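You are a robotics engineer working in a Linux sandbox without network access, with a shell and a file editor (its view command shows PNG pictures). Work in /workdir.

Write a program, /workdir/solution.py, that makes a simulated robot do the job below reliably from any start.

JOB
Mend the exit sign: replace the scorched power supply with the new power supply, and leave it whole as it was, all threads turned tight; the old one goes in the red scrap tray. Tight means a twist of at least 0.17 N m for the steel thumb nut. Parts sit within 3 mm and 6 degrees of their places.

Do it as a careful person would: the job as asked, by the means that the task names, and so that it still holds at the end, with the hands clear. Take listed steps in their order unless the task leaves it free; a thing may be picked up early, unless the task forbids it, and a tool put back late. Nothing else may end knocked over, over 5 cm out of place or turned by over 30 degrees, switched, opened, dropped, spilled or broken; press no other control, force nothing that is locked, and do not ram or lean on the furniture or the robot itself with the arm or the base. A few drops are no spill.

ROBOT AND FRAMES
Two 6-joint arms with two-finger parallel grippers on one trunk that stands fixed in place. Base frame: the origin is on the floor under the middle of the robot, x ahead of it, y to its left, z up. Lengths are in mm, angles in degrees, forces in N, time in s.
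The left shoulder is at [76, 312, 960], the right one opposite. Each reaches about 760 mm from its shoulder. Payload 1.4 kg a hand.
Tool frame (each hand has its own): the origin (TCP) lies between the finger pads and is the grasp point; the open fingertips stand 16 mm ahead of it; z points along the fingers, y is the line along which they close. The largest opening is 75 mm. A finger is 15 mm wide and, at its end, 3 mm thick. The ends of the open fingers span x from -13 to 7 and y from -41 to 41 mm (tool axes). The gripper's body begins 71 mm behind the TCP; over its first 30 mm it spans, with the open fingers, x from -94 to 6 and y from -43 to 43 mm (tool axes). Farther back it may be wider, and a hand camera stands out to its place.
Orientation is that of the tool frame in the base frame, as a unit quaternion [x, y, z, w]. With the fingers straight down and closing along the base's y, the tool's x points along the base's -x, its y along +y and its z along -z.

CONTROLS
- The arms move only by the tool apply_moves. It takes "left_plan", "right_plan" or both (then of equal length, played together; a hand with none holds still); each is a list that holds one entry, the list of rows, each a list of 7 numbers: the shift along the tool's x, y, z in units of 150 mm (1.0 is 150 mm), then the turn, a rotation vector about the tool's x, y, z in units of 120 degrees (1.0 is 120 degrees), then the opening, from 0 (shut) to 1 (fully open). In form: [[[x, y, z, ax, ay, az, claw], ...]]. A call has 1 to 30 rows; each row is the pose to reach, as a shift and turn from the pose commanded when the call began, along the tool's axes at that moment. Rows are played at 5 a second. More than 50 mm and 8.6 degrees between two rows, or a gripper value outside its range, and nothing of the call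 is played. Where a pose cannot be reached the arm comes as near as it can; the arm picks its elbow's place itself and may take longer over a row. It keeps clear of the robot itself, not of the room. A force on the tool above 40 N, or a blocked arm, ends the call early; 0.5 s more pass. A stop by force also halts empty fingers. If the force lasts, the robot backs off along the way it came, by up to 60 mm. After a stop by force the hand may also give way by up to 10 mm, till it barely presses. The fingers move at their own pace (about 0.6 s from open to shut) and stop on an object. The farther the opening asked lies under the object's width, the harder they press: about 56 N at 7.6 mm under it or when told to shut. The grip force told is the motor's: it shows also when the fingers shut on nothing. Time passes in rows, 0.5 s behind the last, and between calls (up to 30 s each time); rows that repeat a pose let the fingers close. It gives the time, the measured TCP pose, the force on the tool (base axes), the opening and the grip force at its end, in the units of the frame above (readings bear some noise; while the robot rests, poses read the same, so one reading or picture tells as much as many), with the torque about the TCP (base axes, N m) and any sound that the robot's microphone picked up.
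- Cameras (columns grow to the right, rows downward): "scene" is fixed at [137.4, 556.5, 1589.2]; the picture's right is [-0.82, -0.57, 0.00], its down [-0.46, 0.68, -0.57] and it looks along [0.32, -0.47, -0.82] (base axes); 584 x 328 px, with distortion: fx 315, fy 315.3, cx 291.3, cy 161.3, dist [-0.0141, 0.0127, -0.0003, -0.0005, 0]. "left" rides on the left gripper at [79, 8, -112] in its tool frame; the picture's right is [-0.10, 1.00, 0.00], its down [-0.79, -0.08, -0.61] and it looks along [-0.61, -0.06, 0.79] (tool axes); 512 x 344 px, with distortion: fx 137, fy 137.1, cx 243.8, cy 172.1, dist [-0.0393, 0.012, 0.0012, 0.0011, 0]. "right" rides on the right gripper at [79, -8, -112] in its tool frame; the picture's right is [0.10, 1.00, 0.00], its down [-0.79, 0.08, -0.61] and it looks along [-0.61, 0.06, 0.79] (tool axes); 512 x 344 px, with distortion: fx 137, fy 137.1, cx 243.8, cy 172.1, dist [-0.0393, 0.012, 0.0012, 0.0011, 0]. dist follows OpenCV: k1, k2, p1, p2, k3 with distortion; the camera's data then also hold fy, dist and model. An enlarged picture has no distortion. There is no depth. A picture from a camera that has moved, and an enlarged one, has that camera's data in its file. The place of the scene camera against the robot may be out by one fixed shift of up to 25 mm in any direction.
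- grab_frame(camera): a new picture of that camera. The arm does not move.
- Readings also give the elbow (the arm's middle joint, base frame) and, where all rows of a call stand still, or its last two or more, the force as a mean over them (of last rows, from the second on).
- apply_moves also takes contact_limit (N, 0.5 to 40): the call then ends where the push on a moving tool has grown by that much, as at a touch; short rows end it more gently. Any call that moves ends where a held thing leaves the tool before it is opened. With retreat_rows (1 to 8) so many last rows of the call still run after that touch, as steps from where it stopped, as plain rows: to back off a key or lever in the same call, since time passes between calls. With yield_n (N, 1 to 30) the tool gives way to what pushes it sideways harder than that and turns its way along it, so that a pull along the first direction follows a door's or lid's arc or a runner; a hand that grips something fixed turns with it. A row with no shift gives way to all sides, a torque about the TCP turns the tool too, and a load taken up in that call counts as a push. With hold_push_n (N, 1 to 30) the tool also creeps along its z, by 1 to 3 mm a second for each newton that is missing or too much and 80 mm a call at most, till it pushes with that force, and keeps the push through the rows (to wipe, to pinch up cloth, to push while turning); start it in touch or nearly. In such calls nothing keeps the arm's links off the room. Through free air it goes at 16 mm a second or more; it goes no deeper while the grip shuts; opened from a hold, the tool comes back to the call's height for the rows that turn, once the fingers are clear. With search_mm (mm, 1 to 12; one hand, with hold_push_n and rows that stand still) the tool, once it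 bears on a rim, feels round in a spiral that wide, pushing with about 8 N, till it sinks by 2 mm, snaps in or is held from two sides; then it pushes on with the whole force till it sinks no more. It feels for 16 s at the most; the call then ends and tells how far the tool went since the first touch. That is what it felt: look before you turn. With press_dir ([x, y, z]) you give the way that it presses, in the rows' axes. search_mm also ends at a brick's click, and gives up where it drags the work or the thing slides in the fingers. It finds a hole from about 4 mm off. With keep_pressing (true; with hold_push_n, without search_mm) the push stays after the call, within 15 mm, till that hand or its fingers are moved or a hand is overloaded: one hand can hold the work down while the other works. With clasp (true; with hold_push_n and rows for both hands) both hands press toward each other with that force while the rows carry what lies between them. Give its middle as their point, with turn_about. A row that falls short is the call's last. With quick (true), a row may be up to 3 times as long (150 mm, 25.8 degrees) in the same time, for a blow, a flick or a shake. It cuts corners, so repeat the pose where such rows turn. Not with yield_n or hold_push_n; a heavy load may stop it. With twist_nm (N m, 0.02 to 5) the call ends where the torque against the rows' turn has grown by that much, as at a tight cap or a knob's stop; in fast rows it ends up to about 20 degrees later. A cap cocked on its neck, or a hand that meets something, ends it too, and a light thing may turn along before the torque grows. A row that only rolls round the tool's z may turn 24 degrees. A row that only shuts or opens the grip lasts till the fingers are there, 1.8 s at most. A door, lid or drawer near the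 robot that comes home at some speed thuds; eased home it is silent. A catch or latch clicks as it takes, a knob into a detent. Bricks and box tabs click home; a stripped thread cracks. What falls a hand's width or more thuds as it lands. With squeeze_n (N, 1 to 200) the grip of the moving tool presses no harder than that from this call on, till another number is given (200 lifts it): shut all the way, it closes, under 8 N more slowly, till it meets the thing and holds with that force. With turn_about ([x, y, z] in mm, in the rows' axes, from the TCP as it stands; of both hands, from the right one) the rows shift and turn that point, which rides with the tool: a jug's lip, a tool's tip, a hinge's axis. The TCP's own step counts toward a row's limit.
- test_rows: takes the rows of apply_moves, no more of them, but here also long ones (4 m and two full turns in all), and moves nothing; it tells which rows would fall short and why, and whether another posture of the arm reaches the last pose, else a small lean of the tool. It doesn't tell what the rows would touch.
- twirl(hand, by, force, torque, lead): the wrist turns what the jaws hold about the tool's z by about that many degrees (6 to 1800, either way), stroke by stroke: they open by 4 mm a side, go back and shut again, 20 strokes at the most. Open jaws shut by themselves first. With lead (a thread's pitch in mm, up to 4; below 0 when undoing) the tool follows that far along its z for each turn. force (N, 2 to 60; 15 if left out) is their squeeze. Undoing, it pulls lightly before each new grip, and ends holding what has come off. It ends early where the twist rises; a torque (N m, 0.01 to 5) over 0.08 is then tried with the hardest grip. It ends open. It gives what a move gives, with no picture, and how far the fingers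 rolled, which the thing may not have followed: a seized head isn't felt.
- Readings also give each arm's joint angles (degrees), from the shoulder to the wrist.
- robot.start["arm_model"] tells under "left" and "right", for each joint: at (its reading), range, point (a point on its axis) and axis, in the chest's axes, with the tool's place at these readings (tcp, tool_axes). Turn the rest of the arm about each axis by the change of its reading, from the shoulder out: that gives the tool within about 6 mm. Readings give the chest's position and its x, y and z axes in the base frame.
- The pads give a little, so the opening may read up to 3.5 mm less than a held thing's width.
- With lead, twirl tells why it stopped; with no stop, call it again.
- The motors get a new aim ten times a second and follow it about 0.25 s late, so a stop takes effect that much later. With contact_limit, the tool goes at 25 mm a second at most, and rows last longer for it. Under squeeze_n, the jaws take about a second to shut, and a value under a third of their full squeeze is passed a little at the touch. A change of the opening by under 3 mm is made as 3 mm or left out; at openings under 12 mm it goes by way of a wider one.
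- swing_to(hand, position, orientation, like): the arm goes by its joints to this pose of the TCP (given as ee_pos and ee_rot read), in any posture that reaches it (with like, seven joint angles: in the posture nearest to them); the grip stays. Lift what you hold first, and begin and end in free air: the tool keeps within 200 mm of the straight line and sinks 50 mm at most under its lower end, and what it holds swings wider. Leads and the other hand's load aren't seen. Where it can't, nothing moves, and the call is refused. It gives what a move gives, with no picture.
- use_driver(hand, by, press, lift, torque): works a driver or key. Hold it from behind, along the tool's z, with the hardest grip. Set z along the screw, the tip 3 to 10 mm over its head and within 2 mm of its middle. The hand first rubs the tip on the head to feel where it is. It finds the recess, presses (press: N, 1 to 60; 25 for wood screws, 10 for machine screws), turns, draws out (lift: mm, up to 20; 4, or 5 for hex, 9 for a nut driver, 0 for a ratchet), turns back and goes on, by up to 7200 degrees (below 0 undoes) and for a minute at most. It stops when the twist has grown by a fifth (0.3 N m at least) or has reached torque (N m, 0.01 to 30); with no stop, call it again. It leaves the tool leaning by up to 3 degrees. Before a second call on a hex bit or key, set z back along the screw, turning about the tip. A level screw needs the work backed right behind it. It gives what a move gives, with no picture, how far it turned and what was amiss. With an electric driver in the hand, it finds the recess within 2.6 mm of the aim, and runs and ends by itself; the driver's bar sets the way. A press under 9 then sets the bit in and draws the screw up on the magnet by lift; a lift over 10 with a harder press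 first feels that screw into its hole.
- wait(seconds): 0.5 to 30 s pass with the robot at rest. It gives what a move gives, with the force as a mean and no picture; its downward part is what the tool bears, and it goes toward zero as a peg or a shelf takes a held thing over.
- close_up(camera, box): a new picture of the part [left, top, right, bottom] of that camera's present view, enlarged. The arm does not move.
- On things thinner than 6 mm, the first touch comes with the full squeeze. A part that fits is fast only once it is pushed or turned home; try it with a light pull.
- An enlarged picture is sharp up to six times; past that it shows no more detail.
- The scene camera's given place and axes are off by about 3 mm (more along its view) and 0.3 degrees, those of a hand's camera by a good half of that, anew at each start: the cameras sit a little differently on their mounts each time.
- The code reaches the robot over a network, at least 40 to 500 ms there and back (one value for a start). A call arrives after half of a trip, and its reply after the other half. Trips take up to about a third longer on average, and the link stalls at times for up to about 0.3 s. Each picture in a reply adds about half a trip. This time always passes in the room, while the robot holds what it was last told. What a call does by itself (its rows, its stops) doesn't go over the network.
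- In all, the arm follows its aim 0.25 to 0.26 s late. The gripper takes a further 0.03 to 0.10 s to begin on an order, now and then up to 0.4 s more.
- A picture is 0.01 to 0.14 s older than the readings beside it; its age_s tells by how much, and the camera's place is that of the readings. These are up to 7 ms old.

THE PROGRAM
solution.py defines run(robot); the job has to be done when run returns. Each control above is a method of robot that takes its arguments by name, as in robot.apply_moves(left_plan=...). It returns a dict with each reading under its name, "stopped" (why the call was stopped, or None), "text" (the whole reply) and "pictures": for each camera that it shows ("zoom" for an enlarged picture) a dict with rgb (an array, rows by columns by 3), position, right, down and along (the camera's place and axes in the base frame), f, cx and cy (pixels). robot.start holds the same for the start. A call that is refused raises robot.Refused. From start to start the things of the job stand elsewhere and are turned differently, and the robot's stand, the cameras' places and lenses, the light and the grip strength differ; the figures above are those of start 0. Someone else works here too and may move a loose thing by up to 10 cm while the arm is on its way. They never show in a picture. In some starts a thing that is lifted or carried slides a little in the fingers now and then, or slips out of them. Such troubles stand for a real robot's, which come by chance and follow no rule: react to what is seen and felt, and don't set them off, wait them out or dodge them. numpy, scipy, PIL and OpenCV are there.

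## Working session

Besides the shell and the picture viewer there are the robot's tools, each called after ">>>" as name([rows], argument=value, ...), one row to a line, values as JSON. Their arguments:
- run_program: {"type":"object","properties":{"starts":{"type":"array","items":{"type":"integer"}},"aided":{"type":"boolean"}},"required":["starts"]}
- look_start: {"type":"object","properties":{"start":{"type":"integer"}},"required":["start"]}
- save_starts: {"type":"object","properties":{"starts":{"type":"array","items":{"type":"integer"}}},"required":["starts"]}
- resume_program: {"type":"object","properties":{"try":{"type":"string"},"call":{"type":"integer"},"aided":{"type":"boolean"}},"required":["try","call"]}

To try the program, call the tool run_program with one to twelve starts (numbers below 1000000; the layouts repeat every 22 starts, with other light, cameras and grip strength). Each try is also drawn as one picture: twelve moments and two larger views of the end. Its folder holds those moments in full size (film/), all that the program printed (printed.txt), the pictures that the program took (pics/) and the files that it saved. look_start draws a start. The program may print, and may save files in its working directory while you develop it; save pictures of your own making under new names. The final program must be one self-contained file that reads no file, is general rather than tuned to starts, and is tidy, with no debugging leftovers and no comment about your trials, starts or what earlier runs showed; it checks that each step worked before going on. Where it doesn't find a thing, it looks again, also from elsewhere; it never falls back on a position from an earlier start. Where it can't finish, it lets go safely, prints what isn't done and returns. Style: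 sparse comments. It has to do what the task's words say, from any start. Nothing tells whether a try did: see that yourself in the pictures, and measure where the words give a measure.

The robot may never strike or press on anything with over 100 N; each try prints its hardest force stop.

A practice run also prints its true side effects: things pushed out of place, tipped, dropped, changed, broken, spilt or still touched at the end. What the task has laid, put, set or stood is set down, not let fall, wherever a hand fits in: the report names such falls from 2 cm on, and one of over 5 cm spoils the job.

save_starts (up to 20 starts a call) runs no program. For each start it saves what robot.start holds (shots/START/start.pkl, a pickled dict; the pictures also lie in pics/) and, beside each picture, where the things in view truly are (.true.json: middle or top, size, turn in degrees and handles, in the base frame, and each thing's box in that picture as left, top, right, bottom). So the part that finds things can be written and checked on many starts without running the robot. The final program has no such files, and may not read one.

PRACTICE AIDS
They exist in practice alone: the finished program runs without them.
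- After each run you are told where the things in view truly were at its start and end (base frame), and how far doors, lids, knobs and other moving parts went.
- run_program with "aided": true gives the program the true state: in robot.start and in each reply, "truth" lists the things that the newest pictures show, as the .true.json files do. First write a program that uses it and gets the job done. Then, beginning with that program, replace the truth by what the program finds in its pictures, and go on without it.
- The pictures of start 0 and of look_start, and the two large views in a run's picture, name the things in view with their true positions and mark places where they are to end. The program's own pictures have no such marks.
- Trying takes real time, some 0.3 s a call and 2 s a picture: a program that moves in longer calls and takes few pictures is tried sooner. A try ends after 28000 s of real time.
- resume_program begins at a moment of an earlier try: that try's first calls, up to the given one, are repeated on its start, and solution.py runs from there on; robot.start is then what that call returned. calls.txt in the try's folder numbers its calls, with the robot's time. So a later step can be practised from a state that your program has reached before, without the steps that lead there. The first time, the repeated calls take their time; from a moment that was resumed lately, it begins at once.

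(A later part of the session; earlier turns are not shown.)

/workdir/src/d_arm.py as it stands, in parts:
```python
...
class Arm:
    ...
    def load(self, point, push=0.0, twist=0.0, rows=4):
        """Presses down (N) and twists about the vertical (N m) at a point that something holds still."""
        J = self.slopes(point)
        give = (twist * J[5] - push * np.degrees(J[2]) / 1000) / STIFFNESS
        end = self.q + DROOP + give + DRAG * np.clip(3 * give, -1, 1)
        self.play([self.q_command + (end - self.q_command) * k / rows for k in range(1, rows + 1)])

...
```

```bash
cd /workdir && cat src/c_vision.py src/d_arm.py
```

```text
# ---------------------------------------------------------------- seeing

def colour_features(rgb):
    log = np.log(rgb + 6)
    r, g, b = log[..., 0], log[..., 1], log[..., 2]
    return np.stack([(r + g + b) / 3, r - g, b - (r + g) / 2], -1)


def sample(image, uv):
    uv = np.asarray(uv, np.float32)
    flat = uv.reshape(-1, 2)
    grid = np.zeros((-(-max(len(flat), 1) // 1024) * 1024, 2), np.float32)
    grid[:len(flat)] = flat
    out = cv2.remap(image, grid.reshape(-1, 1024, 2), None, cv2.INTER_LINEAR, borderMode=cv2.BORDER_REPLICATE)
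    return out.reshape((-1,) + image.shape[2:])[:len(flat)].reshape(uv.shape[:-1] + image.shape[2:])


class Picture:
    """T is the camera's pose: first as the robot gives it, later in the sign's frame."""

    def __init__(self, data):
        self.rgb = np.asarray(data["rgb"]).astype(np.float32)
        self.features = colour_features(cv2.GaussianBlur(self.rgb, (0, 0), 0.7))
        self.size = np.array(self.rgb.shape[1::-1])
        self.focal = np.array([data["f"], data.get("fy", data["f"])], float)
        self.centre = np.array([data["cx"], data["cy"]], float)
        self.dist = np.asarray(data.get("dist", np.zeros(5)), float)
        axes = np.column_stack([data["right"], data["down"], data["along"]])
        self.T = pose(data["position"], Rotation.from_matrix(axes).as_matrix())
        self.id = data.get("id")  #DEV

    def project(self, points):
        points = apply(inv(self.T), points)
        xy = points[..., :2] / np.maximum(points[..., 2:], 1e-3)
        if self.dist.any():
            k1, k2, p1, p2, k3 = self.dist
            x, y = xy[..., 0], xy[..., 1]
            r2 = np.minimum(x * x + y * y, 6.0)
            radial = 1 + r2 * (k1 + r2 * (k2 + r2 * k3))
            xy = np.stack([x * radial + 2 * p1 * x * y + p2 * (r2 + 2 * x * x),
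                           y * radial + p1 * (r2 + 2 * y * y) + 2 * p2 * x * y], -1)
        return xy * self.focal + self.centre

    def rays(self, uv):
        xy = (np.asarray(uv, float) - self.centre) / self.focal
        return unit(np.concatenate([xy, np.ones_like(xy[..., :1])], -1)) @ self.T[:3, :3].T

    def on_level(self, uv, z):
        rays = self.rays(uv)
        return self.T[:3, 3] + rays * (z - self.T[2, 3]) / np.minimum(rays[..., 2:], -1e-3)

    def shows(self, points, margin=4):
        uv = self.project(points)
        return ((uv > margin) & (uv < self.size - 1 - margin)).all(-1)

    def pixel_size(self, points):
        return np.maximum((points - self.T[:3, 3]) @ self.T[:3, 2], 40) / self.focal[0]


def cast(bodies, eye, rays):
    """Distance and surface of what each ray meets first."""
    depth, surface = np.full(len(rays), np.inf), np.full(len(rays), 2 * OTHER)
    for body in bodies:
        origin, local = apply(inv(body.T), eye), rays @ body.T[:3, :3]
        for solid in body.solids:
            which, distance, face = solid.hit(origin, local)
            if len(which):
                nearer = distance < depth[which]
                depth[which[nearer]], surface[which[nearer]] = distance[nearer], face[nearer]
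    return depth, surface


class Edges:
    """The edge points of some bodies that a picture should show, and where it does show them."""

    def __init__(self, picture, bodies, others, reach):
        self.picture, eye = picture, picture.T[:3, 3]
        pieces = []
        for body in bodies:
            for solid in body.solids:
                if solid.traced:
                    points, outs, inner = solid.outline(apply(inv(body.T), eye), 6 * picture.pixel_size(apply(body.T, solid.middle)))
                    pieces.append((apply(body.T, points), outs @ body.T[:3, :3].T, inner))
        points, outs, inner = (np.concatenate(column) for column in zip(*pieces))
        shown = picture.shows(points)
        points, outs, inner = points[shown], outs[shown], inner[shown]
        uv = picture.project(points)
        along = unit(picture.project(points + 0.1 * np.cross(outs, unit(points - eye))) - uv)
        normal = along[:, ::-1] * (1, -1)
        across = (normal * (picture.project(points + 0.1 * outs) - uv)).sum(1)
        normal *= np.sign(across)[:, None]
        pixel = 0.1 / np.maximum(np.abs(across), 1e-3)

        offsets = np.array([-3.5, -1.0, 1.2, 4.0])[:, None] * pixel + np.array([0, 0, 0.3, 0.3])[:, None]
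        depth, surface = cast(bodies + others, eye, unit(points + offsets[..., None] * outs - eye).reshape(-1, 3))
        depth, surface = depth.reshape(4, -1) - norm(points - eye), surface.reshape(4, -1)
        # The tops of these materials look much like their sides.
        inner, surface = (s - s % 2 * np.isin(s // 2, (WOOD, WHITE, STEEL, YELLOW, RED, FINGER, MIRROR)) for s in (inner, surface))
        outer = surface[2]
        step = LOOK[outer // 2] - LOOK[inner // 2]
        weights = step / (SPREAD[outer // 2] ** 2 + SPREAD[inner // 2] ** 2)
        contrast = (weights * step).sum(1)
        sure = contrast > 2.5
        keep = ((surface[0] == inner) & (surface[1] == inner) & (outer != inner) & (surface[3] == outer)
                & (depth[1] > -6 - 8 * pixel) & ((depth[2] > -2 - 4 * pixel) | (inner // 2 == outer // 2)) & (sure | (reach <= 6)))
        self.points, self.normal, self.sure = points[keep], normal[keep], sure[keep]
        self.weights = weights[keep] / np.maximum(contrast[keep], 1e-6)[:, None]
        self.inner, self.outer = inner[keep], outer[keep]  #DEV
        self.search(uv[keep], reach)

    def profile(self, image, uv, offsets):
        line = uv[:, None] + offsets[:, None] * self.normal[:, None]
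        along = self.normal[:, None, ::-1] * (1, -1)
        return sum(sample(image, line + k * along) for k in (-1.3, 0, 1.3)) / 3

    def search(self, uv, reach):
        level = self.profile(self.picture.features, uv, np.arange(-reach - 3, reach + 4))
        change = (level[:, 3:-1] + level[:, 4:] - level[:, 1:-3] - level[:, :-4]) / 2
        step = np.where(self.sure[:, None], (change * self.weights[:, None]).sum(-1), norm(change / (0.9, 0.45, 0.6)))
        peak = (step[:, 1:-1] >= step[:, :-2]) & (step[:, 1:-1] >= step[:, 2:]) & (step[:, 1:-1] > 0.16)
        t = np.arange(-reach, reach + 1)
        score = np.where(peak, np.minimum(step[:, 1:-1], 0.5) * (1 - 0.5 * np.abs(t) / reach), 0)
        uv = uv + t[score.argmax(1), None] * self.normal
        fine = np.arange(-3, 3.01, 0.5)
        for _ in range(2):
            rgb = self.profile(self.picture.rgb, uv, fine)
            # The edge lies where the inner colour fades just as the outer one comes in.
            ends = np.stack([rgb[:, :3].mean(1), rgb[:, -3:].mean(1)], 1)
            gram = ends @ ends.transpose(0, 2, 1)
            gram += 0.04 * gram.mean((1, 2), keepdims=True) + np.eye(2)
            rates = np.linalg.solve(gram, ends @ np.diff(rgb, axis=1).transpose(0, 2, 1))
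            slope = np.maximum(-rates[:, 0], 0) * np.maximum(rates[:, 1], 0)
            uv = uv + ((slope @ (fine[1:] - 0.25)) / (slope.sum(1) + 1e-6))[:, None] * self.normal
        self.uv, self.found = uv, score.max(1) > 0

    def errors(self, D, pivot):
        """Pixel errors after the motion D, and their slopes for a further motion in the pivot's axes."""
        points = apply(D, self.points)
        at = self.picture.project(points)
        pull = np.stack([((self.picture.project(points + 0.01 * axis) - at) * self.normal).sum(1) / 0.01
                         for axis in pivot[:3, :3].T], 1)
        twist = np.radians(np.cross(apply(inv(pivot), points), pull))
        return ((self.uv - at) * self.normal).sum(1), np.hstack([pull, twist])


class Fit:
    """The motion D that lays the bodies' edges on those in the pictures. spread limits it, in the pivot's axes."""

    def __init__(self, pictures, bodies, pivot, spread, reaches, others=(), carried=()):
        logfit(locals())  #DEV
        spread = np.asarray(spread, float)
        self.D, self.share, self.count, self.covariance = np.eye(4), 0.0, 0, np.diag(spread ** 2)
        for reach in reaches:
            around = list(others) + [body.moved(self.D) for body in carried]
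            edges = [Edges(picture, [body.moved(self.D) for body in bodies], around, reach) for picture in pictures]
            found, sure = np.concatenate([e.found for e in edges]), np.concatenate([e.sure for e in edges])
            if len(found) < 8:
                return
            begin = inv(self.D)
            for scale in np.geomspace(max(reach * 0.6, 0.8), max(reach * 0.15, 0.5), 5):
                at = self.D @ pivot
                error, J = (np.concatenate(column) for column in zip(*[e.errors(self.D @ begin, at) for e in edges]))
                weight = found * np.where(sure, 1, 0.6) / (1 + (error / scale) ** 2) ** 2 / (2 * scale) ** 2
                H = (J.T * weight) @ J + np.diag(spread ** -2.0)
                pulled = (J.T * weight) @ error - as_vector(inv(pivot) @ at) / spread ** 2
                self.D = as_pose(as_vector(at @ as_pose(np.linalg.solve(H, pulled)) @ inv(pivot)))
        good = found & (np.abs(error) < 1.2)
        self.count = int(good.sum())
        self.share = np.average(good, weights=np.where(sure, 1, 0.25))
        axes = np.kron(np.eye(2), at[:3, :3])
        self.covariance = axes @ np.linalg.inv(H) @ axes.T
        self.debug = edges, self.D @ begin, good, error  #DEV


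# ---------------------------------------------------------------- the arms

JOINTS = [0, 1, 3, 4, 5, 6]
# How far each joint trails its command: against its motion, and always. Its stiffness in N m per degree.
DRAG = np.array([0.2, 0.82, 0.5, 0.36, 0.3, 0.38])
DROOP = np.array([0.0, -0.15, 0.0, 0.0, 0.0, 0.0])
STIFFNESS = np.radians([70, 70, 70, 10, 10, 10])
# Spread of an arm's unknowns: joint offsets, pose of its base, sag of three joints, place of the tool.
ERROR_SPREAD = np.r_[2, 2, 3, 3.5, 3, 3, 50, 50, 30, 0.2, 0.2, 6, 0.6, 0.6, 0.6, 0.7, 0.7, 0.7]
GEAR_PLAY = np.array([0.14, 0.06, 0.08, 0.14, 0.14, 0.16])
TRUNK = Body([box(-300, 150, -420, 420, 850, 895, OTHER)] + [disc(60, y, 60, 850, 1020, OTHER) for y in (-300, 300)])


class Trouble(Exception):
    """A step did not work out."""


class Arm:
    """One arm. Poses are the tool's true ones in the sign's frame, unless they are called nominal."""

    def __init__(self, robot, name):
        self.robot, self.name, self.reply = robot, name, robot.start
        self.side = -1 if name == "left" else 1
        model = robot.start["arm_model"][name]
        chest = pose(robot.start["chest position"], np.transpose(robot.start["chest axes"]))
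        self.zero = np.array(model["at"])[JOINTS]
        self.limits = np.array(model["range"])[JOINTS]
        self.points = apply(chest, np.array(model["point"])[JOINTS])
        self.axes = unit(np.array(model["axis"])[JOINTS] @ chest[:3, :3].T)
        self.home = as_pose(as_vector(chest @ pose(model["tcp"], np.transpose(model["tool_axes"]))))
        upper, fore = unit(np.diff(self.points[1:4], axis=0))
        self.limits[2, 0] = self.zero[2] - np.degrees(np.arccos(upper @ fore)) + 14
        self.lens = Picture(robot.start["pictures"][name])
        self.mount = inv(self.read()) @ self.lens.T
        self.opening, self.in_step = 75.0, False
        self.take(robot.start)
        self.command, self.q_command = self.read(), self.q
        self.set_base(np.eye(4))

    def set_base(self, base):
        self.base, self.correction, self.sightings = base, np.eye(4), []
        self.errors, self.doubt = np.zeros(len(ERROR_SPREAD)), np.diag(ERROR_SPREAD ** 2)

    def read(self):
        return pose(self.reply[self.name + "_ee_pos"], Rotation.from_quat(self.reply[self.name + "_ee_rot"]).as_matrix())

    @property
    def width(self):
        return self.reply[self.name + "_width"]

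    @property
    def tool(self):
        return self.forward(self.q)[0] @ self.correction

    @property
    def stand(self):
        """The robot's base frame in the sign's frame."""
        return as_pose(self.errors[6:12]) @ self.base

    def gripper(self):
        return Body(gripper_solids(round(self.width, 1)), self.tool)

    def nominal(self, q):
        """The tool's pose in the base frame as the robot reckons it, and its Jacobian."""
        R, t, axes, points = np.eye(3), np.zeros(3), [], []
        for axis, point, angle in zip(self.axes, self.points, q - self.zero):
            axes.append(R @ axis)
            points.append(R @ point + t)
            R = R @ rot(axis * angle)
            t = points[-1] - R @ point
        T = pose(t, R) @ self.home
        return T, np.vstack([np.radians(np.cross(axes, T[:3, 3] - points)).T, np.transpose(axes)])

    def forward(self, q, errors=None):
        e = self.errors if errors is None else errors
        q = q + e[:6]
        q[1:4] += e[12:15] * self.nominal(q)[1][2, 1:4] / 8
        T, J = self.nominal(q)
        base = as_pose(e[6:12]) @ self.base
        return base @ T @ pose(e[15:18]), (base[:3, :3] @ J.reshape(2, 3, 6)).reshape(6, 6)

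    def solve(self, T, q, forward=None):
        """Joint angles near q for a pose, or None where it is out of reach."""
        for _ in range(14):
            at, J = (forward or self.forward)(q)
            miss = gap(at, T)
            if np.abs(miss).max() < 0.02:
                return q
            step = np.linalg.solve(J.T @ J + 1e-4 * np.eye(6), J.T @ miss)
            q = np.clip(q + step * min(1, 30 / np.abs(step).max()), self.limits[:, 0] + 2, self.limits[:, 1] - 2)
        return None

    def posture(self, T, forward=None):
        """Joint angles for a pose, with the elbow up."""
        q = np.r_[self.zero[0], 30, 90, 50, 90, 0]
        goal = T if forward else inv(self.stand) @ T
        swing = bearing(apply(goal, (-44, 0, -166)) - self.points[0]) - bearing(self.points[3] - self.points[0])
        q[0] += wrap(swing) * self.axes[0, 2]
        at, J = self.nominal(q)
        q[5] = wrap(bearing(goal[:, 1]) - bearing(at[:, 1])) * np.sign(J[5, 5])
        return self.solve(T, np.clip(q, *self.limits.T), forward)

    def strain(self, T):
        """Grows as a pose nears the joints' limits or the trunk; infinite where it can't be held."""
        q = self.posture(T)
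        if q is None:
            return np.inf
        room = np.r_[np.minimum(q - self.limits[:, 0], self.limits[:, 1] - q), self.trunk_room(q) / 3]
        return np.inf if room.min() < 4 else (np.maximum(14 - room, 0) ** 2).sum() / 10

    def trunk_room(self, q):
        points = [(79, 0, -112), (-70, -25, -85), (-70, 25, -85), (0, 0, -20), (-44, 0, -170)]
        return TRUNK.distance(apply(self.nominal(q)[0], points)).min() - 42

    def spread(self):
        """How far the tool may be from where it is thought to be."""
        at, J = self.forward(self.q)
        slope = np.column_stack([gap(at, self.forward(self.q, self.errors + 0.01 * d)[0]) / 0.01
                                 for d in np.eye(len(self.errors))])
        return 1.3 * np.sqrt(np.diag(slope @ self.doubt @ slope.T) + ((J * GEAR_PLAY) ** 2).sum(1))

    def learn(self, seen, covariance):
        """Refits the arm's errors to all the poses at which the tool has been seen."""
        J = self.forward(self.q)[1] * GEAR_PLAY
        whiten = inv(np.linalg.cholesky(J @ J.T + 6 * covariance + np.diag([0.05] * 3 + [0.003] * 3)))
        self.sightings = [s for s in self.sightings if np.abs(s[0] - self.q).max() > 5][-20:] + [(self.q, seen, whiten)]

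        def residuals(e):
            return np.concatenate([W @ gap(self.forward(q, e)[0], T) for q, T, W in self.sightings] + [e / ERROR_SPREAD])

        for _ in range(3 if len(self.sightings) < 4 else 1):
            r = residuals(self.errors)
            slope = np.column_stack([(residuals(self.errors + 0.01 * d) - r) / 0.01 for d in np.eye(len(self.errors))])
            self.doubt = inv(slope.T @ slope)
            self.errors = self.errors - self.doubt @ slope.T @ r

    def take(self, reply):
        self.reply = reply
        angles = np.array(reply[self.name + "_joint angles"])[JOINTS]
        at, J = self.nominal(angles)
        weight = np.r_[3.0, 3.0, 3.0, 8.0, 8.0, 8.0]
        self.q = angles + np.linalg.lstsq(np.vstack([J * weight[:, None], 12 * np.eye(6)]),
                                          np.r_[gap(at, self.read()) * weight, np.zeros(6)], rcond=None)[0]

    def swing(self, q):
        """Goes by the joints, which also makes the robot's commanded pose known."""
        T = self.nominal(q)[0]
        try:
            self.take(self.robot.swing_to(hand=self.name, position=T[:3, 3].tolist(), like=np.insert(q, 2, 0).tolist(),
                                          orientation=Rotation.from_matrix(T[:3, :3]).as_quat().tolist()))
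        except self.robot.Refused as refusal:
            raise Trouble(str(refusal))
        self.settle(q)
        self.in_step = True

    def settle(self, q):
        """Notes what the robot is commanded to after a call that should have ended at q."""
        stop = self.reply["stopped"] or next((key for key in self.reply if "out of reach" in key), None)
        self.q_command = self.q if stop else q
        self.command = self.nominal(self.q_command)[0]
        if stop:
            self.in_step = False
            raise Trouble(stop)

    def play(self, commands, **options):
        """Sends joint commands as rows."""
        poses, before = [], self.q_command
        for q in commands:
            step = gap(self.nominal(before)[0], self.nominal(q)[0])
            count = int(np.ceil(max(norm(step[:3]) / 45, norm(step[3:]) / 8.2, 0.01)))
            poses += [before + (q - before) * k / count for k in range(1, count + 1)]
            before = q
        while poses:
            steps = [as_vector(inv(self.command) @ self.nominal(q)[0]) for q in poses[:30]]
            rows = [[*(step[:3] / 150).tolist(), *(step[3:] / 120).tolist(), float(self.opening / 75)]
                    for step in itertools.takewhile(lambda step: norm(step[3:]) < 170, steps)]
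            try:
                self.take(self.robot.apply_moves(**{self.name + "_plan": [rows]}, **options))
            except self.robot.Refused as refusal:
                raise Trouble(str(refusal))
            self.settle(poses[len(rows) - 1])
            poses = poses[len(rows):]

    def line(self, A, B, pace):
        """Poses along a straight line; the hand turns the way that its wrist allows."""
        foot = apply(self.stand, self.points[0])
        ways = [bearing(T[:3, 3] - foot) for T in (A, B)]
        twists = [wrap(bearing(T[:, 1]) - way - 90) for T, way in zip((A, B), ways)]
        twist = twists[1] - twists[0] + wrap(ways[1] - ways[0])
        tilt, offset = gap(A, turn(z=-twist) @ B)[3:], B[:3, 3] - A[:3, 3]
        count = int(np.ceil(max(norm(offset) / pace, np.hypot(norm(tilt), twist) / 7, 0.01)))
        return [pose(A[:3, 3] + s * offset, rot((0, 0, s * twist)) @ rot(s * tilt) @ A[:3, :3])
                for s in np.arange(1, count + 1) / count]

    def trace(self, poses, pace=25.0):
        """Joint angles, row by row, on the way through the poses; None where that is out of reach."""
        path = [self.q]
        for A, B in zip([self.forward(self.q)[0], *poses], poses):
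            for T in self.line(A, B, pace):
                path.append(self.solve(T, path[-1]))
                if path[-1] is None or self.trunk_room(path[-1]) < min(0, self.trunk_room(self.q)):
                    return None
        return path

    def move(self, *poses, pace=25.0, **options):
        """Goes through the poses, leading each joint by its drag."""
        if norm(gap(self.tool, poses[-1]) * (1, 1, 1, 4, 4, 4)) > 70:
            self.correction = np.eye(4)
        path = self.trace([T @ inv(self.correction) for T in poses], pace)
        if path is None:
            raise Trouble(f"a pose is out of the {self.name} arm's reach")
        path[-1:] = [path[-1] + s * (path[-2] - path[-1]) for s in (0.4, 0.1, 0)]
        lead, commands = np.clip(self.q_command - self.q - DROOP, -DRAG, DRAG), []
        for before, q in zip(path, path[1:]):
            lead = np.clip(lead + 6 * (q - before), -DRAG, DRAG)
            commands.append(q + lead + DROOP)
        self.play(commands, **options)

    def slopes(self, point):
        """The Jacobian of a point that rides with the tool."""
        J = self.forward(self.q)[1]
        return np.vstack([J[:3] + np.radians(np.cross(J[3:].T, point - self.tool[:3, 3])).T, J[3:]])

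    def nudge(self, step, rows=3):
        """Turns some joints a little, first taking up their drag, while the others rest."""
        way, lead = np.sign(step), self.q_command - self.q - DROOP
        lead = np.where(np.abs(step) > 0.02, way * np.clip(lead * way, 0.85 * DRAG, 2 * DRAG), 0)
        self.play([self.q + lead + DROOP + s * step for s in np.linspace(0, 1, rows + 1)])

    def trim(self, point, dx, dy, yaw):
        """Shifts a point sideways by the wrist alone, which sticks least."""
        self.nudge(np.r_[0, 0, 0, 0.9 * np.linalg.solve(self.slopes(point)[[0, 1, 5], 3:], (dx, dy, yaw))])

    def dip(self, point, dz):
        """Raises or lowers a point by the shoulder alone, so along a known arc."""
        self.nudge(np.r_[0, dz / self.slopes(point)[2, 1], 0, 0, 0, 0], rows=int(abs(dz) / 2) + 2)

    def load(self, point, push=0.0, twist=0.0, rows=4):
        """Presses down (N) and twists about the vertical (N m) at a point that something holds still."""
        J = self.slopes(point)
        give = (twist * J[5] - push * np.degrees(J[2]) / 1000) / STIFFNESS
        end = self.q + DROOP + give + DRAG * np.clip(3 * give, -1, 1)
        self.play([self.q_command + (end - self.q_command) * k / rows for k in range(1, rows + 1)])

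    def grip(self, opening, **options):
        self.opening = opening
        self.play([self.q_command] * 2, **options)

    def picture(self, points=None, zoom=6.0):
        """An undistorted picture of the hand's camera that frames the points."""
        size = self.lens.size
        self.lens.T = self.tool @ self.mount
        uv = np.array([(0, 0), size]) if points is None else np.clip(self.lens.project(points), 0, size)
        half = size / 2 * np.clip((np.ptp(uv, axis=0) / size).max() * 1.08, 1 / zoom, 0.9)
        centre = np.clip((uv.min(0) + uv.max(0)) / 2, half, size - half)
        frame = [int(round(v)) for v in (*(centre - half), *(centre + half))]
        picture = Picture(self.robot.close_up(camera=self.name, box=frame)["pictures"]["zoom"])
        picture.T = self.lens.T
        return picture
```

```bash
cd /workdir && cat mk.sh dev.py devlog.py ck.py rl.py dv.py; cat known.py | head -30
```

```text
#!/bin/bash
cd /workdir; cat src/*.py dev.py devlog.py known.py "$@" > solution.py; python3 -m py_compile solution.py


np.set_printoptions(precision=2,suppress=True,linewidth=200)
_dbg=open('dbg.txt','w')
_R=[None]
def dbg(*a):
    print(f'[{_R[0]._n-1 if _R[0] else 0}]',*[round(float(x),2) if isinstance(x,(float,np.floating)) else x for x in a],file=_dbg,flush=True)
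def show(A,tag=''):
    L=A.reply;n=A.name
    dbg(tag,'t',L['time'],'p',A.tool[:3,3],'q',A.q.round(1),'lag',A.q_command-A.q,'F',L[n+'_contact_force'],'T',L[n+'_wrist_torque'],'w',L[n+'_width'],L[n+'_grasp_force'],L['stopped'] or '',*[(k,v) for k,v in L.items() if 'sound' in k or 'hear' in k])
def snap(P,fits,tag=''):
    im=P.rgb.astype(np.uint8).copy()
    for F in fits:
        if not hasattr(F,'debug'):continue
        at,uv,n,good=F.debug[:4]
        for a,g in zip(at,good):
            cv2.circle(im,tuple(int(round(x*16)) for x in a),12,(0,255,255) if g else (255,0,0),-1,cv2.LINE_AA,4)
    cv2.imwrite(f'v{_R[0]._n-1:04d}_{tag}.jpg',im[...,::-1],[cv2.IMWRITE_JPEG_QUALITY,92])
def tru(S,key):
    return [(apply(inv(S),t['centre']).round(1).tolist(),round(float(wrap(t['yaw']-yaw_of(S)))),t['tilt']) for t in getattr(_R[0],'__dict__').get('truth',[]) if key in t['name']]
def _plain(o,memo):
    if isinstance(o,Logged):return ('@robot',)
    if isinstance(o,list):
        for k in('HOOD','CLAMP','NUT','SUPPLY','SCORCHED','TRAY'):
            if o is globals().get(k):return ('@g',k)
        return [_plain(x,memo) for x in o]
    if isinstance(o,tuple):return ('@t',[_plain(x,memo) for x in o])
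    if isinstance(o,dict):return {k:_plain(v,memo) for k,v in o.items() if k not in('pictures','truth')}
    if hasattr(o,'__dict__') and type(o).__name__ in globals():
        if id(o) in memo:return ('@ref',id(o))
        memo[id(o)]=1
        return ('@o',type(o).__name__,id(o),{k:_plain(v,memo) for k,v in o.__dict__.items() if k not in('rgb','features','debug')})
    return o
def _unplain(o,robot,memo):
    if isinstance(o,list):return [_unplain(x,robot,memo) for x in o]
    if isinstance(o,dict):return {k:_unplain(v,robot,memo) for k,v in o.items()}
    if isinstance(o,tuple):
        if o[0]=='@robot':return robot
        if o[0]=='@g':return globals()[o[1]]
        if o[0]=='@t':return tuple(_unplain(x,robot,memo) for x in o[1])
        if o[0]=='@ref':return memo[o[1]]
        x=memo[o[2]]=object.__new__(globals()[o[1]]);x.__dict__.update({k:_unplain(v,robot,memo) for k,v in o[3].items()});return x
    return o
def ckpt(tag,state):
    _pk.dump((_R[0]._n,_plain(state,{})),open(f'ck_{_R[0]._n-1}_{tag}.pkl','wb'));dbg('CKPT',tag)
def restore(robot):
    import base64,zlib
    n,s=_pk.loads(zlib.decompress(base64.b64decode(CKPT)));robot._n=n;return _unplain(s,robot,{})
import pickle as _pk, time as _tm
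class Logged:
    def __init__(s,r):
        s._r=r; _R[0]=s; s.start=r.start; s.Refused=r.Refused; s._f=open('log.pkl','wb'); s._n=0; s._put('start',{},r.start)
    def _put(s,name,kw,rep):
        d=dict(rep); d['pictures']={c:{a:b for a,b in p.items() if a!='rgb'} for c,p in dict(rep.get('pictures',{})).items()} if name in('start','grab_frame','close_up') else {}
        _pk.dump((s._n,name,kw,d),s._f); s._f.flush(); s._n+=1
        if 'truth' in rep: s.truth=rep['truth']
    def __getattr__(s,name):
        f=getattr(s._r,name)
        def call(**kw):
            try: rep=f(**kw)
            except s.Refused as e:
                s._put(name,kw,{'refused':str(e)}); raise
            s._put(name,kw,rep); return rep
        return call
import sys,glob,base64,zlib
from rl import rdir
f=glob.glob(rdir(sys.argv[1])+f'/ck_*{sys.argv[2]}*.pkl')[0]
open('/workdir/solution.py','a').write('\nCKPT=%r\n'%base64.b64encode(zlib.compress(open(f,'rb').read())).decode());print(f)
import pickle,numpy as np,glob,json
from PIL import Image
from scipy.spatial.transform import Rotation as Rot
np.set_printoptions(precision=2,suppress=True,linewidth=200)
def rdir(n): n=str(n).split("_"); return glob.glob(f"/workdir/runs/{int(n[0]):03d}_"+("start"+n[1] if len(n)>1 else "*"))[0]
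def load(n):
    f=open(rdir(n)+'/log.pkl','rb');L=[]
    while True:
        try:L.append(pickle.load(f))
        except EOFError:return L
def pic(fn):
    p=json.load(open(fn[:-4]+'.json'))
    for k in('position','right','down','along','dist'):
        if k in p:p[k]=np.array(p[k],float)
    p['rgb']=np.array(Image.open(fn).convert('RGB'));return p
from rl import *
import cv2
def logfit(a):pass
def draw(P,fits,sc=2,text=''):
    im=cv2.resize(P.rgb.astype(np.uint8),None,fx=sc,fy=sc,interpolation=cv2.INTER_CUBIC)
    for F in fits:
        if not hasattr(F,'debug'):continue
        edges,D,good,err=F.debug;k=0
        for e in edges:
            if e.picture is P:
                for a,g,s in zip(P.project(e.points@D[:3,:3].T+D[:3,3]),good[k:],e.sure):
                    cv2.circle(im,tuple(int(round(x*16)) for x in (a+.5)*sc-.5),int(8+5*sc),((0,255,255) if s else (0,120,255)) if g else ((255,0,0) if s else (255,160,0)),-1,cv2.LINE_AA,4)
            k+=len(e.points)
    cv2.putText(im,text,(4,14),0,0.45,(255,0,255),1,cv2.LINE_AA)
    return im
def save(ims,n=2,fn='tmp/m1.png'):
    h=max(i.shape[0] for i in ims);w=max(i.shape[1] for i in ims)
    M=np.zeros((h*((len(ims)+n-1)//n),w*n,3),np.uint8)
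    for k,i in enumerate(ims):M[(k//n)*h:(k//n)*h+i.shape[0],(k%n)*w:(k%n)*w+i.shape[1]]=i
    Image.fromarray(M).save(fn)
SIGNS= {(137.4, 556.5, 1589.2): [507.67, 101.0, 740.0, -87.54], (-22.5, 476.8, 1620.6): [512.0, 46.0, 747.0, -83.26], (180.6, 207.8, 1723.6): [515.0, 88.0, 731.0, -91.34], (169.2, 134.4, 1758.8): [484.33, 106.0, 746.0, -83.49], (-101.8, 580.0, 1908.2): [509.0, -24.0, 738.0, -92.68], (-54.6, 379.3, 1610.5): [508.0, -51.0, 741.0, -91.79], (126.5, 561.6, 1573.3): [527.67, 32.67, 739.0, -95.15], (94.6, 505.2, 1600.5): [506.0, 103.33, 737.0, -84.62], (114.8, 540.9, 1599.5): [490.33, 24.67, 739.0, -87.98], (140.4, -195.4, 1801.9): [479.0, -38.0, 738.0, -90.45], (110.1, 317.0, 1732.8): [483.0, 133.0, 746.0, -83.26], (35.9, 179.7, 1744.6): [479.67, 7.33, 733.0, -85.29], (73.4, 235.1, 1729.4): [468.67, 79.67, 733.0, -85.74], (443.9, 497.5, 1526.0): [490.33, -260.0, 747.0, -130.72], (58.1, 566.0, 1567.1): [513.33, 90.33, 744.0, -86.19], (184.2, 524.9, 1525.6): [513.33, 83.33, 737.0, -85.29], (-67.8, 690.1, 1356.2): [499.33, 67.67, 737.0, -83.96], (675.0, 492.0, 1407.7): [474.0, -270.0, 743.0, -133.42], (158.9, 575.2, 1576.4): [527.0, 92.67, 730.0, -87.75], (141.4, -45.7, 1767.7): [525.0, 88.0, 746.0, -83.71], (242.3, 596.4, 1586.0): [531.0, 41.0, 747.0, -96.74], (134.4, 121.6, 1761.2): [501.67, 23.0, 740.0, -96.07], (159.0, 258.8, 1727.7): [507.67, 100.67, 746.0, -87.53], (128.3, 36.9, 1781.6): [512.0, 46.0, 731.0, -83.26]}
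def known_sign(robot):
    p=robot.start['pictures']['scene']['position'];k=min(SIGNS,key=lambda k:np.linalg.norm(p-k));v=SIGNS[k]
    return pose(v[:3],rot([0,0,v[3]]))
known_sign3=pose(SIGNS[(169.2, 134.4, 1758.8)][:3],rot([0,0,SIGNS[(169.2, 134.4, 1758.8)][3]]))
```

```bash
cd /workdir && cat exbase.py; cat ex3.py | head -120; ls runs; ls shots/3 shots/3/pics; cat truthdb.py
```

```text
FINGERS_DOWN=pose(R=np.array([[0,-1,0],[-1,0,0],[0,0,-1.]]))
def hand(p,yaw,pitch): return pose(p)@turn(z=yaw)@FINGERS_DOWN@turn(y=-pitch)
PARTS={'hood':[HOOD,shift(0,0,DECK)],'cl':[CLAMP,shift(-134,0,DECK)],'cr':[CLAMP,shift(134,0,DECK)@turn(z=180)],'nl':[NUT,shift(-134,0,67)],'nr':[NUT,shift(134,0,67)]}
HELD={}
def look(A,at,zoom=2,first=False,tag='',learn=True):
    A.correction=A.correction if first else np.eye(4)
    P=A.picture(zoom,at);T=inv(A.tool@A.mount)
    oth=[(BENCH,T),(gripper_solids(A.width),inv(A.mount))]
    held=HELD.get(A.name,(None,))
    if held[0]:oth.append((PARTS[held[0]][0],inv(A.mount)@held[1]))
    sol=BOARD+[Prism(*apply(Tp,s.corners).reshape(2,-1,3),s.material,s.bevel,traced=first) for k,(S_,Tp) in PARTS.items() if k!=held[0] for s in S_]
    F=Fit(P,sol,T,[10,10,10,4,4,4] if first else [1.5,1.5,1.5,.3,.3,.3],oth,reaches=(30,20,12,8,4,2) if first else (12,6,3,2),pivot=pose(A.tool[:3,3]))
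    seen=inv(F.T)@inv(A.mount);g=A.gap(A.forward(A.q)[0],seen)
    if F.share>0.5 and learn:A.learn(seen,F.sigma*2+[.2,.2,.2,.05,.05,.05])
    A.correction=inv(A.forward(A.q)[0])@seen
    snap(P,[F],tag);A.info=(round(float(F.share),2),F.count,F.sigma,g);A.P=P
    return seen
def setup(robot,name,S):
    A=Arm(robot,name);A.base=inv(S);s=-1 if name=='left' else 1
    A.swing(S@hand((s*150,-130,170),s*20,20))
    P=A.picture(3,apply(A.tool,[0,0,-5]))
    F=Fit(P,gripper_solids(A.width),inv(A.mount),[2,2,2,.15,.15,.15],[([box(-5000,5000,-5000,5000,900,910,WHITE,traced=False)],np.eye(4))],reaches=(14,8,4,2))
    dbg('mount',as_vector(A.mount@F.T),F.share);A.mount=inv(F.T);snap(P,[F],'fingers')
    look(A,(0,0,30),2,True);dbg(*A.info)
    A.move(hand((s*140,0,130),s*20,25));look(A,(s*100,0,30),1.6,True);dbg(*A.info)
    return A
PAD=shift(0,0,-10)
def padhand(p,yaw,pitch): return hand(p,yaw,pitch)@PAD
def servo(A,T,at,tol=0.8,n=3,zoom=2):
    E=[]
    for k in range(n+1):
        g=A.gap(look(A,at,zoom,learn=k==0),T);E.append(g[:3].round(1))
        if norm(g[:3])<tol or k==n:break
        A.nudge(g*[1,1,1,0,0,0])
    dbg('servo',*E,*A.info)
def hold(A,k): HELD[A.name]=(k,inv(A.tool)@PARTS[k][1])
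def drop(A,w):
    k,G=HELD.pop(A.name);T=A.tool@G;PARTS[k][1]=pose(T[:3,3])@turn(z=yaw_of(T));A.grip(w,4)
def put(A,T,w,up=60):
    G=inv(HELD[A.name][1])
    A.move(shift(z=up)@T@G,shift(z=10)@T@G)
    for z in(5,2,0,-2,-4):
        A.move(shift(z=z)@T@G);show(A,f'put{z} {(A.tool@inv(G))[2,3]-T[2,3]:.1f}')
    drop(A,w);A.move(shift(z=up)@T@G)
def circle(T,r,dz,n=8,turns=1,yaw=0):
    return [shift(r*np.cos(a),r*np.sin(a),dz)@pose(T[:3,3])@turn(z=yaw*np.sin(a*1.5))@pose(R=T[:3,:3]) for a in np.arange(n*turns)*2*np.pi/n]+[shift(z=dz)@T]
def run(robot):
    robot=Logged(robot);S=known_sign(robot)
    arms={}
    for name,s in(('left',-1),('right',1)):
        A=arms[name]=setup(robot,name,S);X=s*134
        yo=s*90
        y0,y1=(-45,95) if s>0 else (-95,45)
        for y in (s*25,yo):
            A.move(padhand((X,0,100),y,25));look(A,(s*125,0,40),2);dbg(*A.info)
        z=77.5
        A.move(padhand((X,0,z),yo,25),pace=8,opening=40)
        servo(A,padhand((X,0,z),yo,25),(s*125,0,50))
        sweep=lambda a,b,z:A.follow(A.trace([padhand((X,0,z),y,25) for y in np.linspace(a,b,int(abs(b-a)/6.4)+2)[1:]]))
        sweep(yo,y0,z)
        for k in range(22):
            A.grip(0,4,squeeze_n=30)
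            sweep(y0,y1,z);z0=A.tool[2,3]
            if k>12:
                A.follow(A.trace([padhand((X,0,z+8),y1,25)]))
                if A.tool[2,3]-z0>5:
                    dbg('free',k);break
                A.follow(A.trace([padhand((X,0,z),y1,25)]))
            A.grip(36,2)
            z+=0.39
            sweep(y1,y0,z)
        n='n'+name[0];PARTS[n][1]=shift(X,0,73+A.tool[2,3]-z0);hold(A,n)
        A.move(padhand((X,0,z+35),y1,25));A.picture(5,apply(A.tool,[0,0,10]));dbg(tru(S,'nut'),tru(S,'clamp'))
        put(A,shift(s*175,-150,0)@turn(z=s*70-y1),40,110)
        look(A,(s*150,-130,0),1.2);dbg(*A.info,tru(S,'nut'));ckpt('clamp'+name,(arms,PARTS,HELD))
        T=padhand((X,0,56),yo,25)
        A.move(shift(z=50)@T,opening=66);look(A,(s*125,0,40));A.move(T,pace=8);servo(A,T,(s*125,0,40))
        A.grip(0,5,squeeze_n=30);show(A,'clamp');c='c'+name[0];hold(A,c)
        for dz in(5,10,20,30,40,50,60,75):
            A.move(shift(z=dz)@T,pace=5);show(A,f'lift{dz}')
        look(A,(s*125,0,70));dbg(*A.info,tru(S,'clamp'))
        put(A,shift(s*150,-100,0)@turn(z=90+s*90),66,100)
        look(A,(s*150,-100,0),1.5);A.picture(5,(s*150,-100,30));dbg(*A.info,tru(S,'clamp'))
        A.move(hand((s*200,-130,200),s*50,10),opening=75);look(A,(0,0,30))
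    A,B=arms['left'],arms['right']
    ckpt('hood',(arms,PARTS,HELD))
    T=padhand((-10,0,50),-90,25)
    A.move(shift(z=50)@T);look(A,(0,0,40));dbg(*A.info);A.move(T,pace=8);look(A,(0,0,40));dbg(*A.info)
    A.grip(0,5,squeeze_n=20);show(A,'hood');hold(A,'hood')
    for dz in(5,10,20,30,70):
        A.move(shift(z=dz)@T,pace=5);show(A,f'lift{dz}');B.picture(3,(0,0,50))
    put(A,shift(0,-160,0),75,100)
    A.move(hand((-200,-130,200),-50,10));look(A,(0,0,30));dbg(*A.info,tru(S,'hood'),tru(S,'supply'))
    ckpt('open',(arms,PARTS,HELD))
    for p,y,pi in(((0,20,110),0,0),((0,-40,90),0,30),((-30,0,110),-90,10)):
        A.move(hand(p,y,pi));look(A,(0,0,30),1.3);dbg(*A.info)
        for at in((-80,0,26),(0,0,26),(80,0,26)):A.picture(4,at)
    A.move(hand((-200,-130,200),-50,10))
    dbg([(t['name'],apply(inv(S),t.get('centre',t.get('top'))),t.get('size')) for t in robot.truth])
003_start3
004_start3
005_start3
006_start3
007_start3
007_start5
008_start13
008_start18
008_start3
008_start8
009_start11
009_start17
009_start3
009_start4
009_start5
009_start9
010_start18
011_start3
012_start3
013_start3
014_start3
015_start3
shots/3:
pics
start.pkl

shots/3/pics:
000_left.json
000_left.png
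000_left.true.json
000_right.json
000_right.png
000_right.true.json
000_scene.json
000_scene.png
000_scene.true.json
import json,pickle,numpy as np
def things(i):
    T={}
    for c in ['scene','left','right']:
        for t in json.load(open(f'/workdir/shots/{i}/pics/000_{c}.true.json'))['things']:
            T[(t['name'],str(t.get('centre',t.get('top'))))]=t
    return list(T.values())
def sign(i):
    T=things(i);h=[t for t in T if 'hood' in t['name']][0]
    P=np.array([t['centre'] for t in T if 'clamp' in t['name']]);d=P[1]-P[0];d*=-np.sign(d[1])
    c=(P.sum(0)+h['centre'])/3
    return [float(round(x,2)) for x in(c[0],c[1],h['foot_top_z'][0]-26,np.degrees(np.arctan2(d[1],d[0])))]
if __name__=='__main__':
    D={}
    for i in range(24):
        s=pickle.load(open(f'/workdir/shots/{i}/start.pkl','rb'))
        D[tuple(float(x) for x in s['pictures']['scene']['position'])]=sign(i)
    print('SIGNS=',D)
    print('''def known_sign(robot):
    p=robot.start['pictures']['scene']['position'];k=min(SIGNS,key=lambda k:np.linalg.norm(p-k));v=SIGNS[k];print('match',np.linalg.norm(p-k))
    return pose(v[:3],rot([0,0,v[3]]))''')
```

View /workdir/start0/pics/000_scene.png

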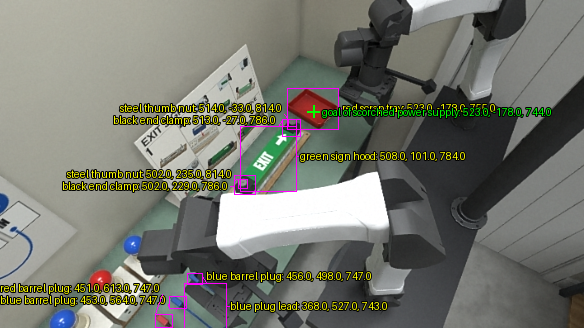

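```bash
cd /workdir && ls runs/013_start3 runs/013_start3/pics | head -120; ls runs/014_start3/pics runs/015_start3/pics | grep png | head -80; cat mt.py; cat tmp/lay.py; cat tmp/ortho.py
```

```text
runs/013_start3:
calls.txt
ck_218_clampright.pkl
ck_250_hood.pkl
ck_275_open.pkl
ck_94_clampleft.pkl
dbg.txt
film
film.png
log.pkl
pics
printed.txt
solution.py
v0002_fingers.jpg
v0003_.jpg
v0005_.jpg
v0007_.jpg
v0009_.jpg
v0011_.jpg
v0013_.jpg
v0015_.jpg
v0094_.jpg
v0096_.jpg
v0098_.jpg
v0100_.jpg
v0110_.jpg
v0119_.jpg
v0122_.jpg
v0124_fingers.jpg
v0125_.jpg
v0127_.jpg
v0129_.jpg
v0131_.jpg
v0133_.jpg
v0135_.jpg
v0137_.jpg
v0139_.jpg
v0218_.jpg
v0220_.jpg
v0222_.jpg
v0224_.jpg
v0226_.jpg
v0228_.jpg
v0238_.jpg
v0247_.jpg
v0250_.jpg
v0252_.jpg
v0254_.jpg
v0275_.jpg

runs/013_start3/pics:
000_left.json
000_left.png
000_right.json
000_right.png
000_scene.json
000_scene.png
002_zoom.json
002_zoom.png
003_zoom.json
003_zoom.png
005_zoom.json
005_zoom.png
008_zoom.json
008_zoom.png
010_zoom.json
010_zoom.png
013_zoom.json
013_zoom.png
015_zoom.json
015_zoom.png
017_zoom.json
017_zoom.png
113_zoom.json
113_zoom.png
123_zoom.json
123_zoom.png
125_zoom.json
125_zoom.png
128_zoom.json
128_zoom.png
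130_zoom.json
130_zoom.png
141_zoom.json
141_zoom.png
151_zoom.json
151_zoom.png
152_zoom.json
152_zoom.png
154_zoom.json
154_zoom.png
156_zoom.json
156_zoom.png
157_zoom.json
157_zoom.png
159_zoom.json
159_zoom.png
161_zoom.json
161_zoom.png
163_zoom.json
163_zoom.png
165_zoom.json
165_zoom.png
168_zoom.json
168_zoom.png
170_zoom.json
170_zoom.png
172_zoom.json
172_zoom.png
252_zoom.json
252_zoom.png
261_zoom.json
261_zoom.png
263_zoom.json
263_zoom.png
265_zoom.json
265_zoom.png
268_zoom.json
268_zoom.png
270_zoom.json
322_zoom.png
324_zoom.png
325_zoom.png
326_zoom.png
327_zoom.png
329_zoom.png
330_zoom.png
331_zoom.png
332_zoom.png
334_zoom.png
335_zoom.png
336_zoom.png
337_zoom.png
323_zoom.png
325_zoom.png
327_zoom.png
329_zoom.png
335_zoom.png
336_zoom.png
337_zoom.png
340_zoom.png
342_zoom.png
344_zoom.png
348_zoom.png
350_zoom.png
353_zoom.png
357_zoom.png
359_zoom.png
361_zoom.png
365_zoom.png
367_zoom.png
369_zoom.png
373_zoom.png
375_zoom.png
377_zoom.png
381_zoom.png
383_zoom.png
386_zoom.png
397_zoom.png
398_zoom.png
406_zoom.png
409_zoom.png
411_zoom.png
415_zoom.png
417_zoom.png
419_zoom.png
423_zoom.png
425_zoom.png
427_zoom.png
431_zoom.png
433_zoom.png
435_zoom.png
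439_zoom.png
441_zoom.png
444_zoom.png
448_zoom.png
450_zoom.png
452_zoom.png
456_zoom.png
458_zoom.png
460_zoom.png
import sys
from PIL import Image, ImageDraw
out=sys.argv[1]; n=int(sys.argv[2]); sc=float(sys.argv[3])
ims=[]
for f in sys.argv[4:]:
    im=Image.open(f).convert('RGB')
    if sc!=1: im=im.resize((int(im.size[0]*sc),int(im.size[1]*sc)),Image.LANCZOS)
    ImageDraw.Draw(im).text((4,4),'/'.join(f.split('/')[1:]).replace('pics/',''),fill=(255,0,255)); ims.append(im)
w=max(i.size[0] for i in ims);h=max(i.size[1] for i in ims)
M=Image.new('RGB',(w*n,h*((len(ims)+n-1)//n)))
for k,im in enumerate(ims): M.paste(im,((k%n)*w,(k//n)*h))
M.save(out)
import sys;sys.path.insert(0,'/workdir')
from truthdb import *
exec(open('/workdir/src/a_geom.py').read())
for i in range(22):
    s=sign(i);S=pose(s[:3],rot([0,0,s[3]]));T=things(i)
    def f(k):
        t=[t for t in T if t['name']==k]
        return [(apply(inv(S),x['centre'])[:2].round().astype(int).tolist(),int(wrap(x['yaw']-s[3],180))) for x in t][:1]
    oth=[apply(inv(S),t['centre'])[:2] for t in T if 'plug' in t['name']]
    print(i,[round(x) for x in s],'sup',f('new power supply'),'tray',f('red scrap tray'),'L',apply(inv(S),[60,300,0])[:2].round(),'R',apply(inv(S),[60,-300,0])[:2].round(),'plugX',max([round(o[0]) for o in oth]) if oth else None)
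import sys;sys.path.insert(0,'/workdir')
from truthdb import *;from dv import *
for f in('a_geom','b_shapes','c_vision'):exec(open(f'/workdir/src/{f}.py').read())
ims=[]
for i in map(int,sys.argv[1:]):
    s=sign(i);S=pose(s[:3],rot([0,0,s[3]]));st=pickle.load(open(f'shots/{i}/start.pkl','rb'))
    X,Y=np.meshgrid(np.arange(-500,500,2.),np.arange(200,-450,-2.))
    for c in('scene','left','right'):
        P=Picture(st['pictures'][c]);p=apply(inv(P.given)@S,np.stack([X,Y,0*X],-1))
        im=(sample(P.rgb,P.project(p))*P.shows(p)[...,None]).astype(np.uint8)
        for y in(-100,-200,-300):cv2.line(im,(0,(200-y)//2),(10,(200-y)//2),(255,255,0));cv2.line(im,(245,(200-y)//2),(255,(200-y)//2),(255,255,0))
        cv2.putText(im,f'{i} {c}',(4,14),0,.5,(255,0,255));ims.append(im)
save(ims,3)
```

```bash
cd /workdir && python3 -c "
import json
for c in ['scene']:
    print(json.dumps(json.load(open('shots/3/pics/000_scene.true.json')))[:3500])
"; cat tmp/t3.py
```

```text
{"time_s": 0.0, "things": [{"name": "green sign hood", "centre": [484.0, 106.0, 790.0], "size": [230.0, 56.0, 36.0], "yaw": -83.0, "tilt": 0, "foot_top_z": [772.0, 808.0], "box": [247, 140, 349, 176]}, {"name": "black end clamp", "centre": [470.0, 233.0, 793.0], "size": [46.0, 42.0, 41.0], "yaw": -83.0, "tilt": 0, "foot_top_z": [772.0, 813.0], "box": [232, 151, 253, 175]}, {"name": "black end clamp", "centre": [499.0, -21.0, 793.0], "size": [46.0, 42.0, 41.0], "yaw": 97.0, "tilt": 0, "foot_top_z": [772.0, 813.0], "box": [343, 141, 365, 164]}, {"name": "new power supply", "centre": [465.0, 407.0, 758.0], "size": [74.0, 24.0, 24.0], "yaw": 77.0, "tilt": 0, "foot_top_z": [746.0, 770.0], "box": [155, 159, 190, 178]}, {"name": "steel thumb nut", "centre": [469.0, 239.0, 821.0], "size": [25.0, 25.0, 15.0], "yaw":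 -83.0, "tilt": 0, "foot_top_z": [813.0, 828.0], "box": [233, 154, 245, 165]}, {"name": "steel thumb nut", "centre": [500.0, -27.0, 821.0], "size": [25.0, 25.0, 15.0], "yaw": -83.0, "tilt": 0, "foot_top_z": [813.0, 828.0], "box": [351, 142, 362, 154]}, {"name": "scrap tray", "top": [601.0, -185.0, 750.0], "size": [109.0, 144.0], "yaw": -77.0}, {"name": "blue plug lead", "centre": [315.0, 522.0, 749.0], "corners": [[375.0, 562.0, 753.0], [268.0, 540.0, 748.0], [282.0, 490.0, 748.0], [382.0, 497.0, 753.0]], "top_z": 753.0, "box": [106, 203, 133, 255]}, {"name": "blue barrel plug", "centre": [405.0, 499.0, 753.0], "size": [14.0, 14.0, 50.0], "yaw": -83.0, "tilt": 90, "foot_top_z": [746.0, 760.0], "box": [128, 183, 135, 203]}, {"name": "red plug lead", "centre": [302.0, 636.0, 749.0], "corners": [[361.0, 676.0, 753.0], [259.0, 657.0, 748.0], [262.0, 610.0, 748.0], [369.0, 611.0, 753.0]], "top_z": 753.0, "box": [58, 234, 83, 260]}, {"name": "blue barrel plug", "centre": [397.0, 565.0, 753.0], "size": [14.0, 14.0, 50.0], "yaw": -83.0, "tilt": 90, "foot_top_z": [746.0, 760.0]}, {"name": "red barrel plug", "centre": [392.0, 613.0, 753.0], "size": [14.0, 14.0, 50.0], "yaw": -83.0, "tilt": 90, "foot_top_z": [746.0, 760.0]}, {"name": "red barrel plug", "centre": [384.0, 679.0, 753.0], "size": [14.0, 14.0, 50.0], "yaw": -83.0, "tilt": 90, "foot_top_z": [746.0, 760.0]}, {"name": "red scrap tray", "centre": [601.0, -185.0, 761.0], "size": [115.0, 150.0, 30.0], "yaw": -77.0, "tilt": 0, "foot_top_z": [746.0, 776.0], "box": [385, 86, 434, 152]}]}
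import sys,time;sys.path.insert(0,'/workdir')
from truthdb import *;from dv import *
for f in('a_geom','b_shapes','c_vision'):exec(open(f'/workdir/src/{f}.py').read())
def cases():
    for r,i,ids in(('14',3,[322,324,325,326,327,329,330,331,332,334,335,336,337]),('8_3',3,None),('8_8',8,None),('8_13',13,None),('8_18',18,None)):
        s=sign(i);S=pose(s[:3],rot([0,0,s[3]]));st=pickle.load(open(f'shots/{i}/start.pkl','rb'))
        files=sorted(glob.glob(rdir(r)+'/pics/*zoom.png'));L=load(r);cl=[];w={}
        for l in L:
            if 'left_width' in l[3]:w=l[3]
            if l[1]=='close_up':cl.append((l[2]['camera'],w.get(l[2]['camera']+'_width',75)))
        if r=='14':cl=[cl[0]]+cl
        for f,(c,wd) in zip(files,cl):
            if c=='scene':continue
            M=inv(pose(st[c+'_ee_pos'],Rot.from_quat(st[c+'_ee_rot']).as_matrix()))@Picture(st['pictures'][c]).T
            P=Picture(pic(f));P.T=inv(S)@P.T
            parts=[Body(SCORCHED,shift(0,0,POCKET))] if r=='14' else [Body(HOOD,shift(0,0,DECK)),Body(CLAMP,shift(-134,0,DECK)),Body(CLAMP,shift(134,0,DECK)@turn(z=180)),Body(NUT,shift(134,0,67)),Body(NUT,shift(-134,0,67))]
            yield r,f,P,parts,Body(gripper_solids(wd),P.T@inv(M))
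if __name__=='__main__':
  C=list(cases());LAM=0.01
  for r,f,P,parts,g in C:
    F=Fit([P],[Body(BOARD)]+parts,g.T,[10,10,10,4,4,4],(30,20,12,8,4,2),[g],[Body(BENCH)]);P.T=inv(F.D)@P.T;g.T=inv(F.D)@g.T
  pickle.dump([(P.T,g.T) for r,f,P,parts,g in C],open('tmp/c.pkl','wb'))
  for LAM in(100,0.1,0.03,0.01,0.003):
    o={}
    for r,f,P,parts,g in C:
        F=Fit([P],[Body(BOARD)]+parts,g.T,[10,10,10,4,4,4],(6,3,2),[g],[Body(BENCH)]);o.setdefault(r,[]).append((F.share,np.median(np.abs(F.debug[3])) if F.count else 9))
    print(LAM,*[(r,np.median(v,0).round(3).tolist(),round(float(np.percentile(np.array(v)[:,0],15)),2)) for r,v in o.items()],np.array(o['14'])[:2,0])
```

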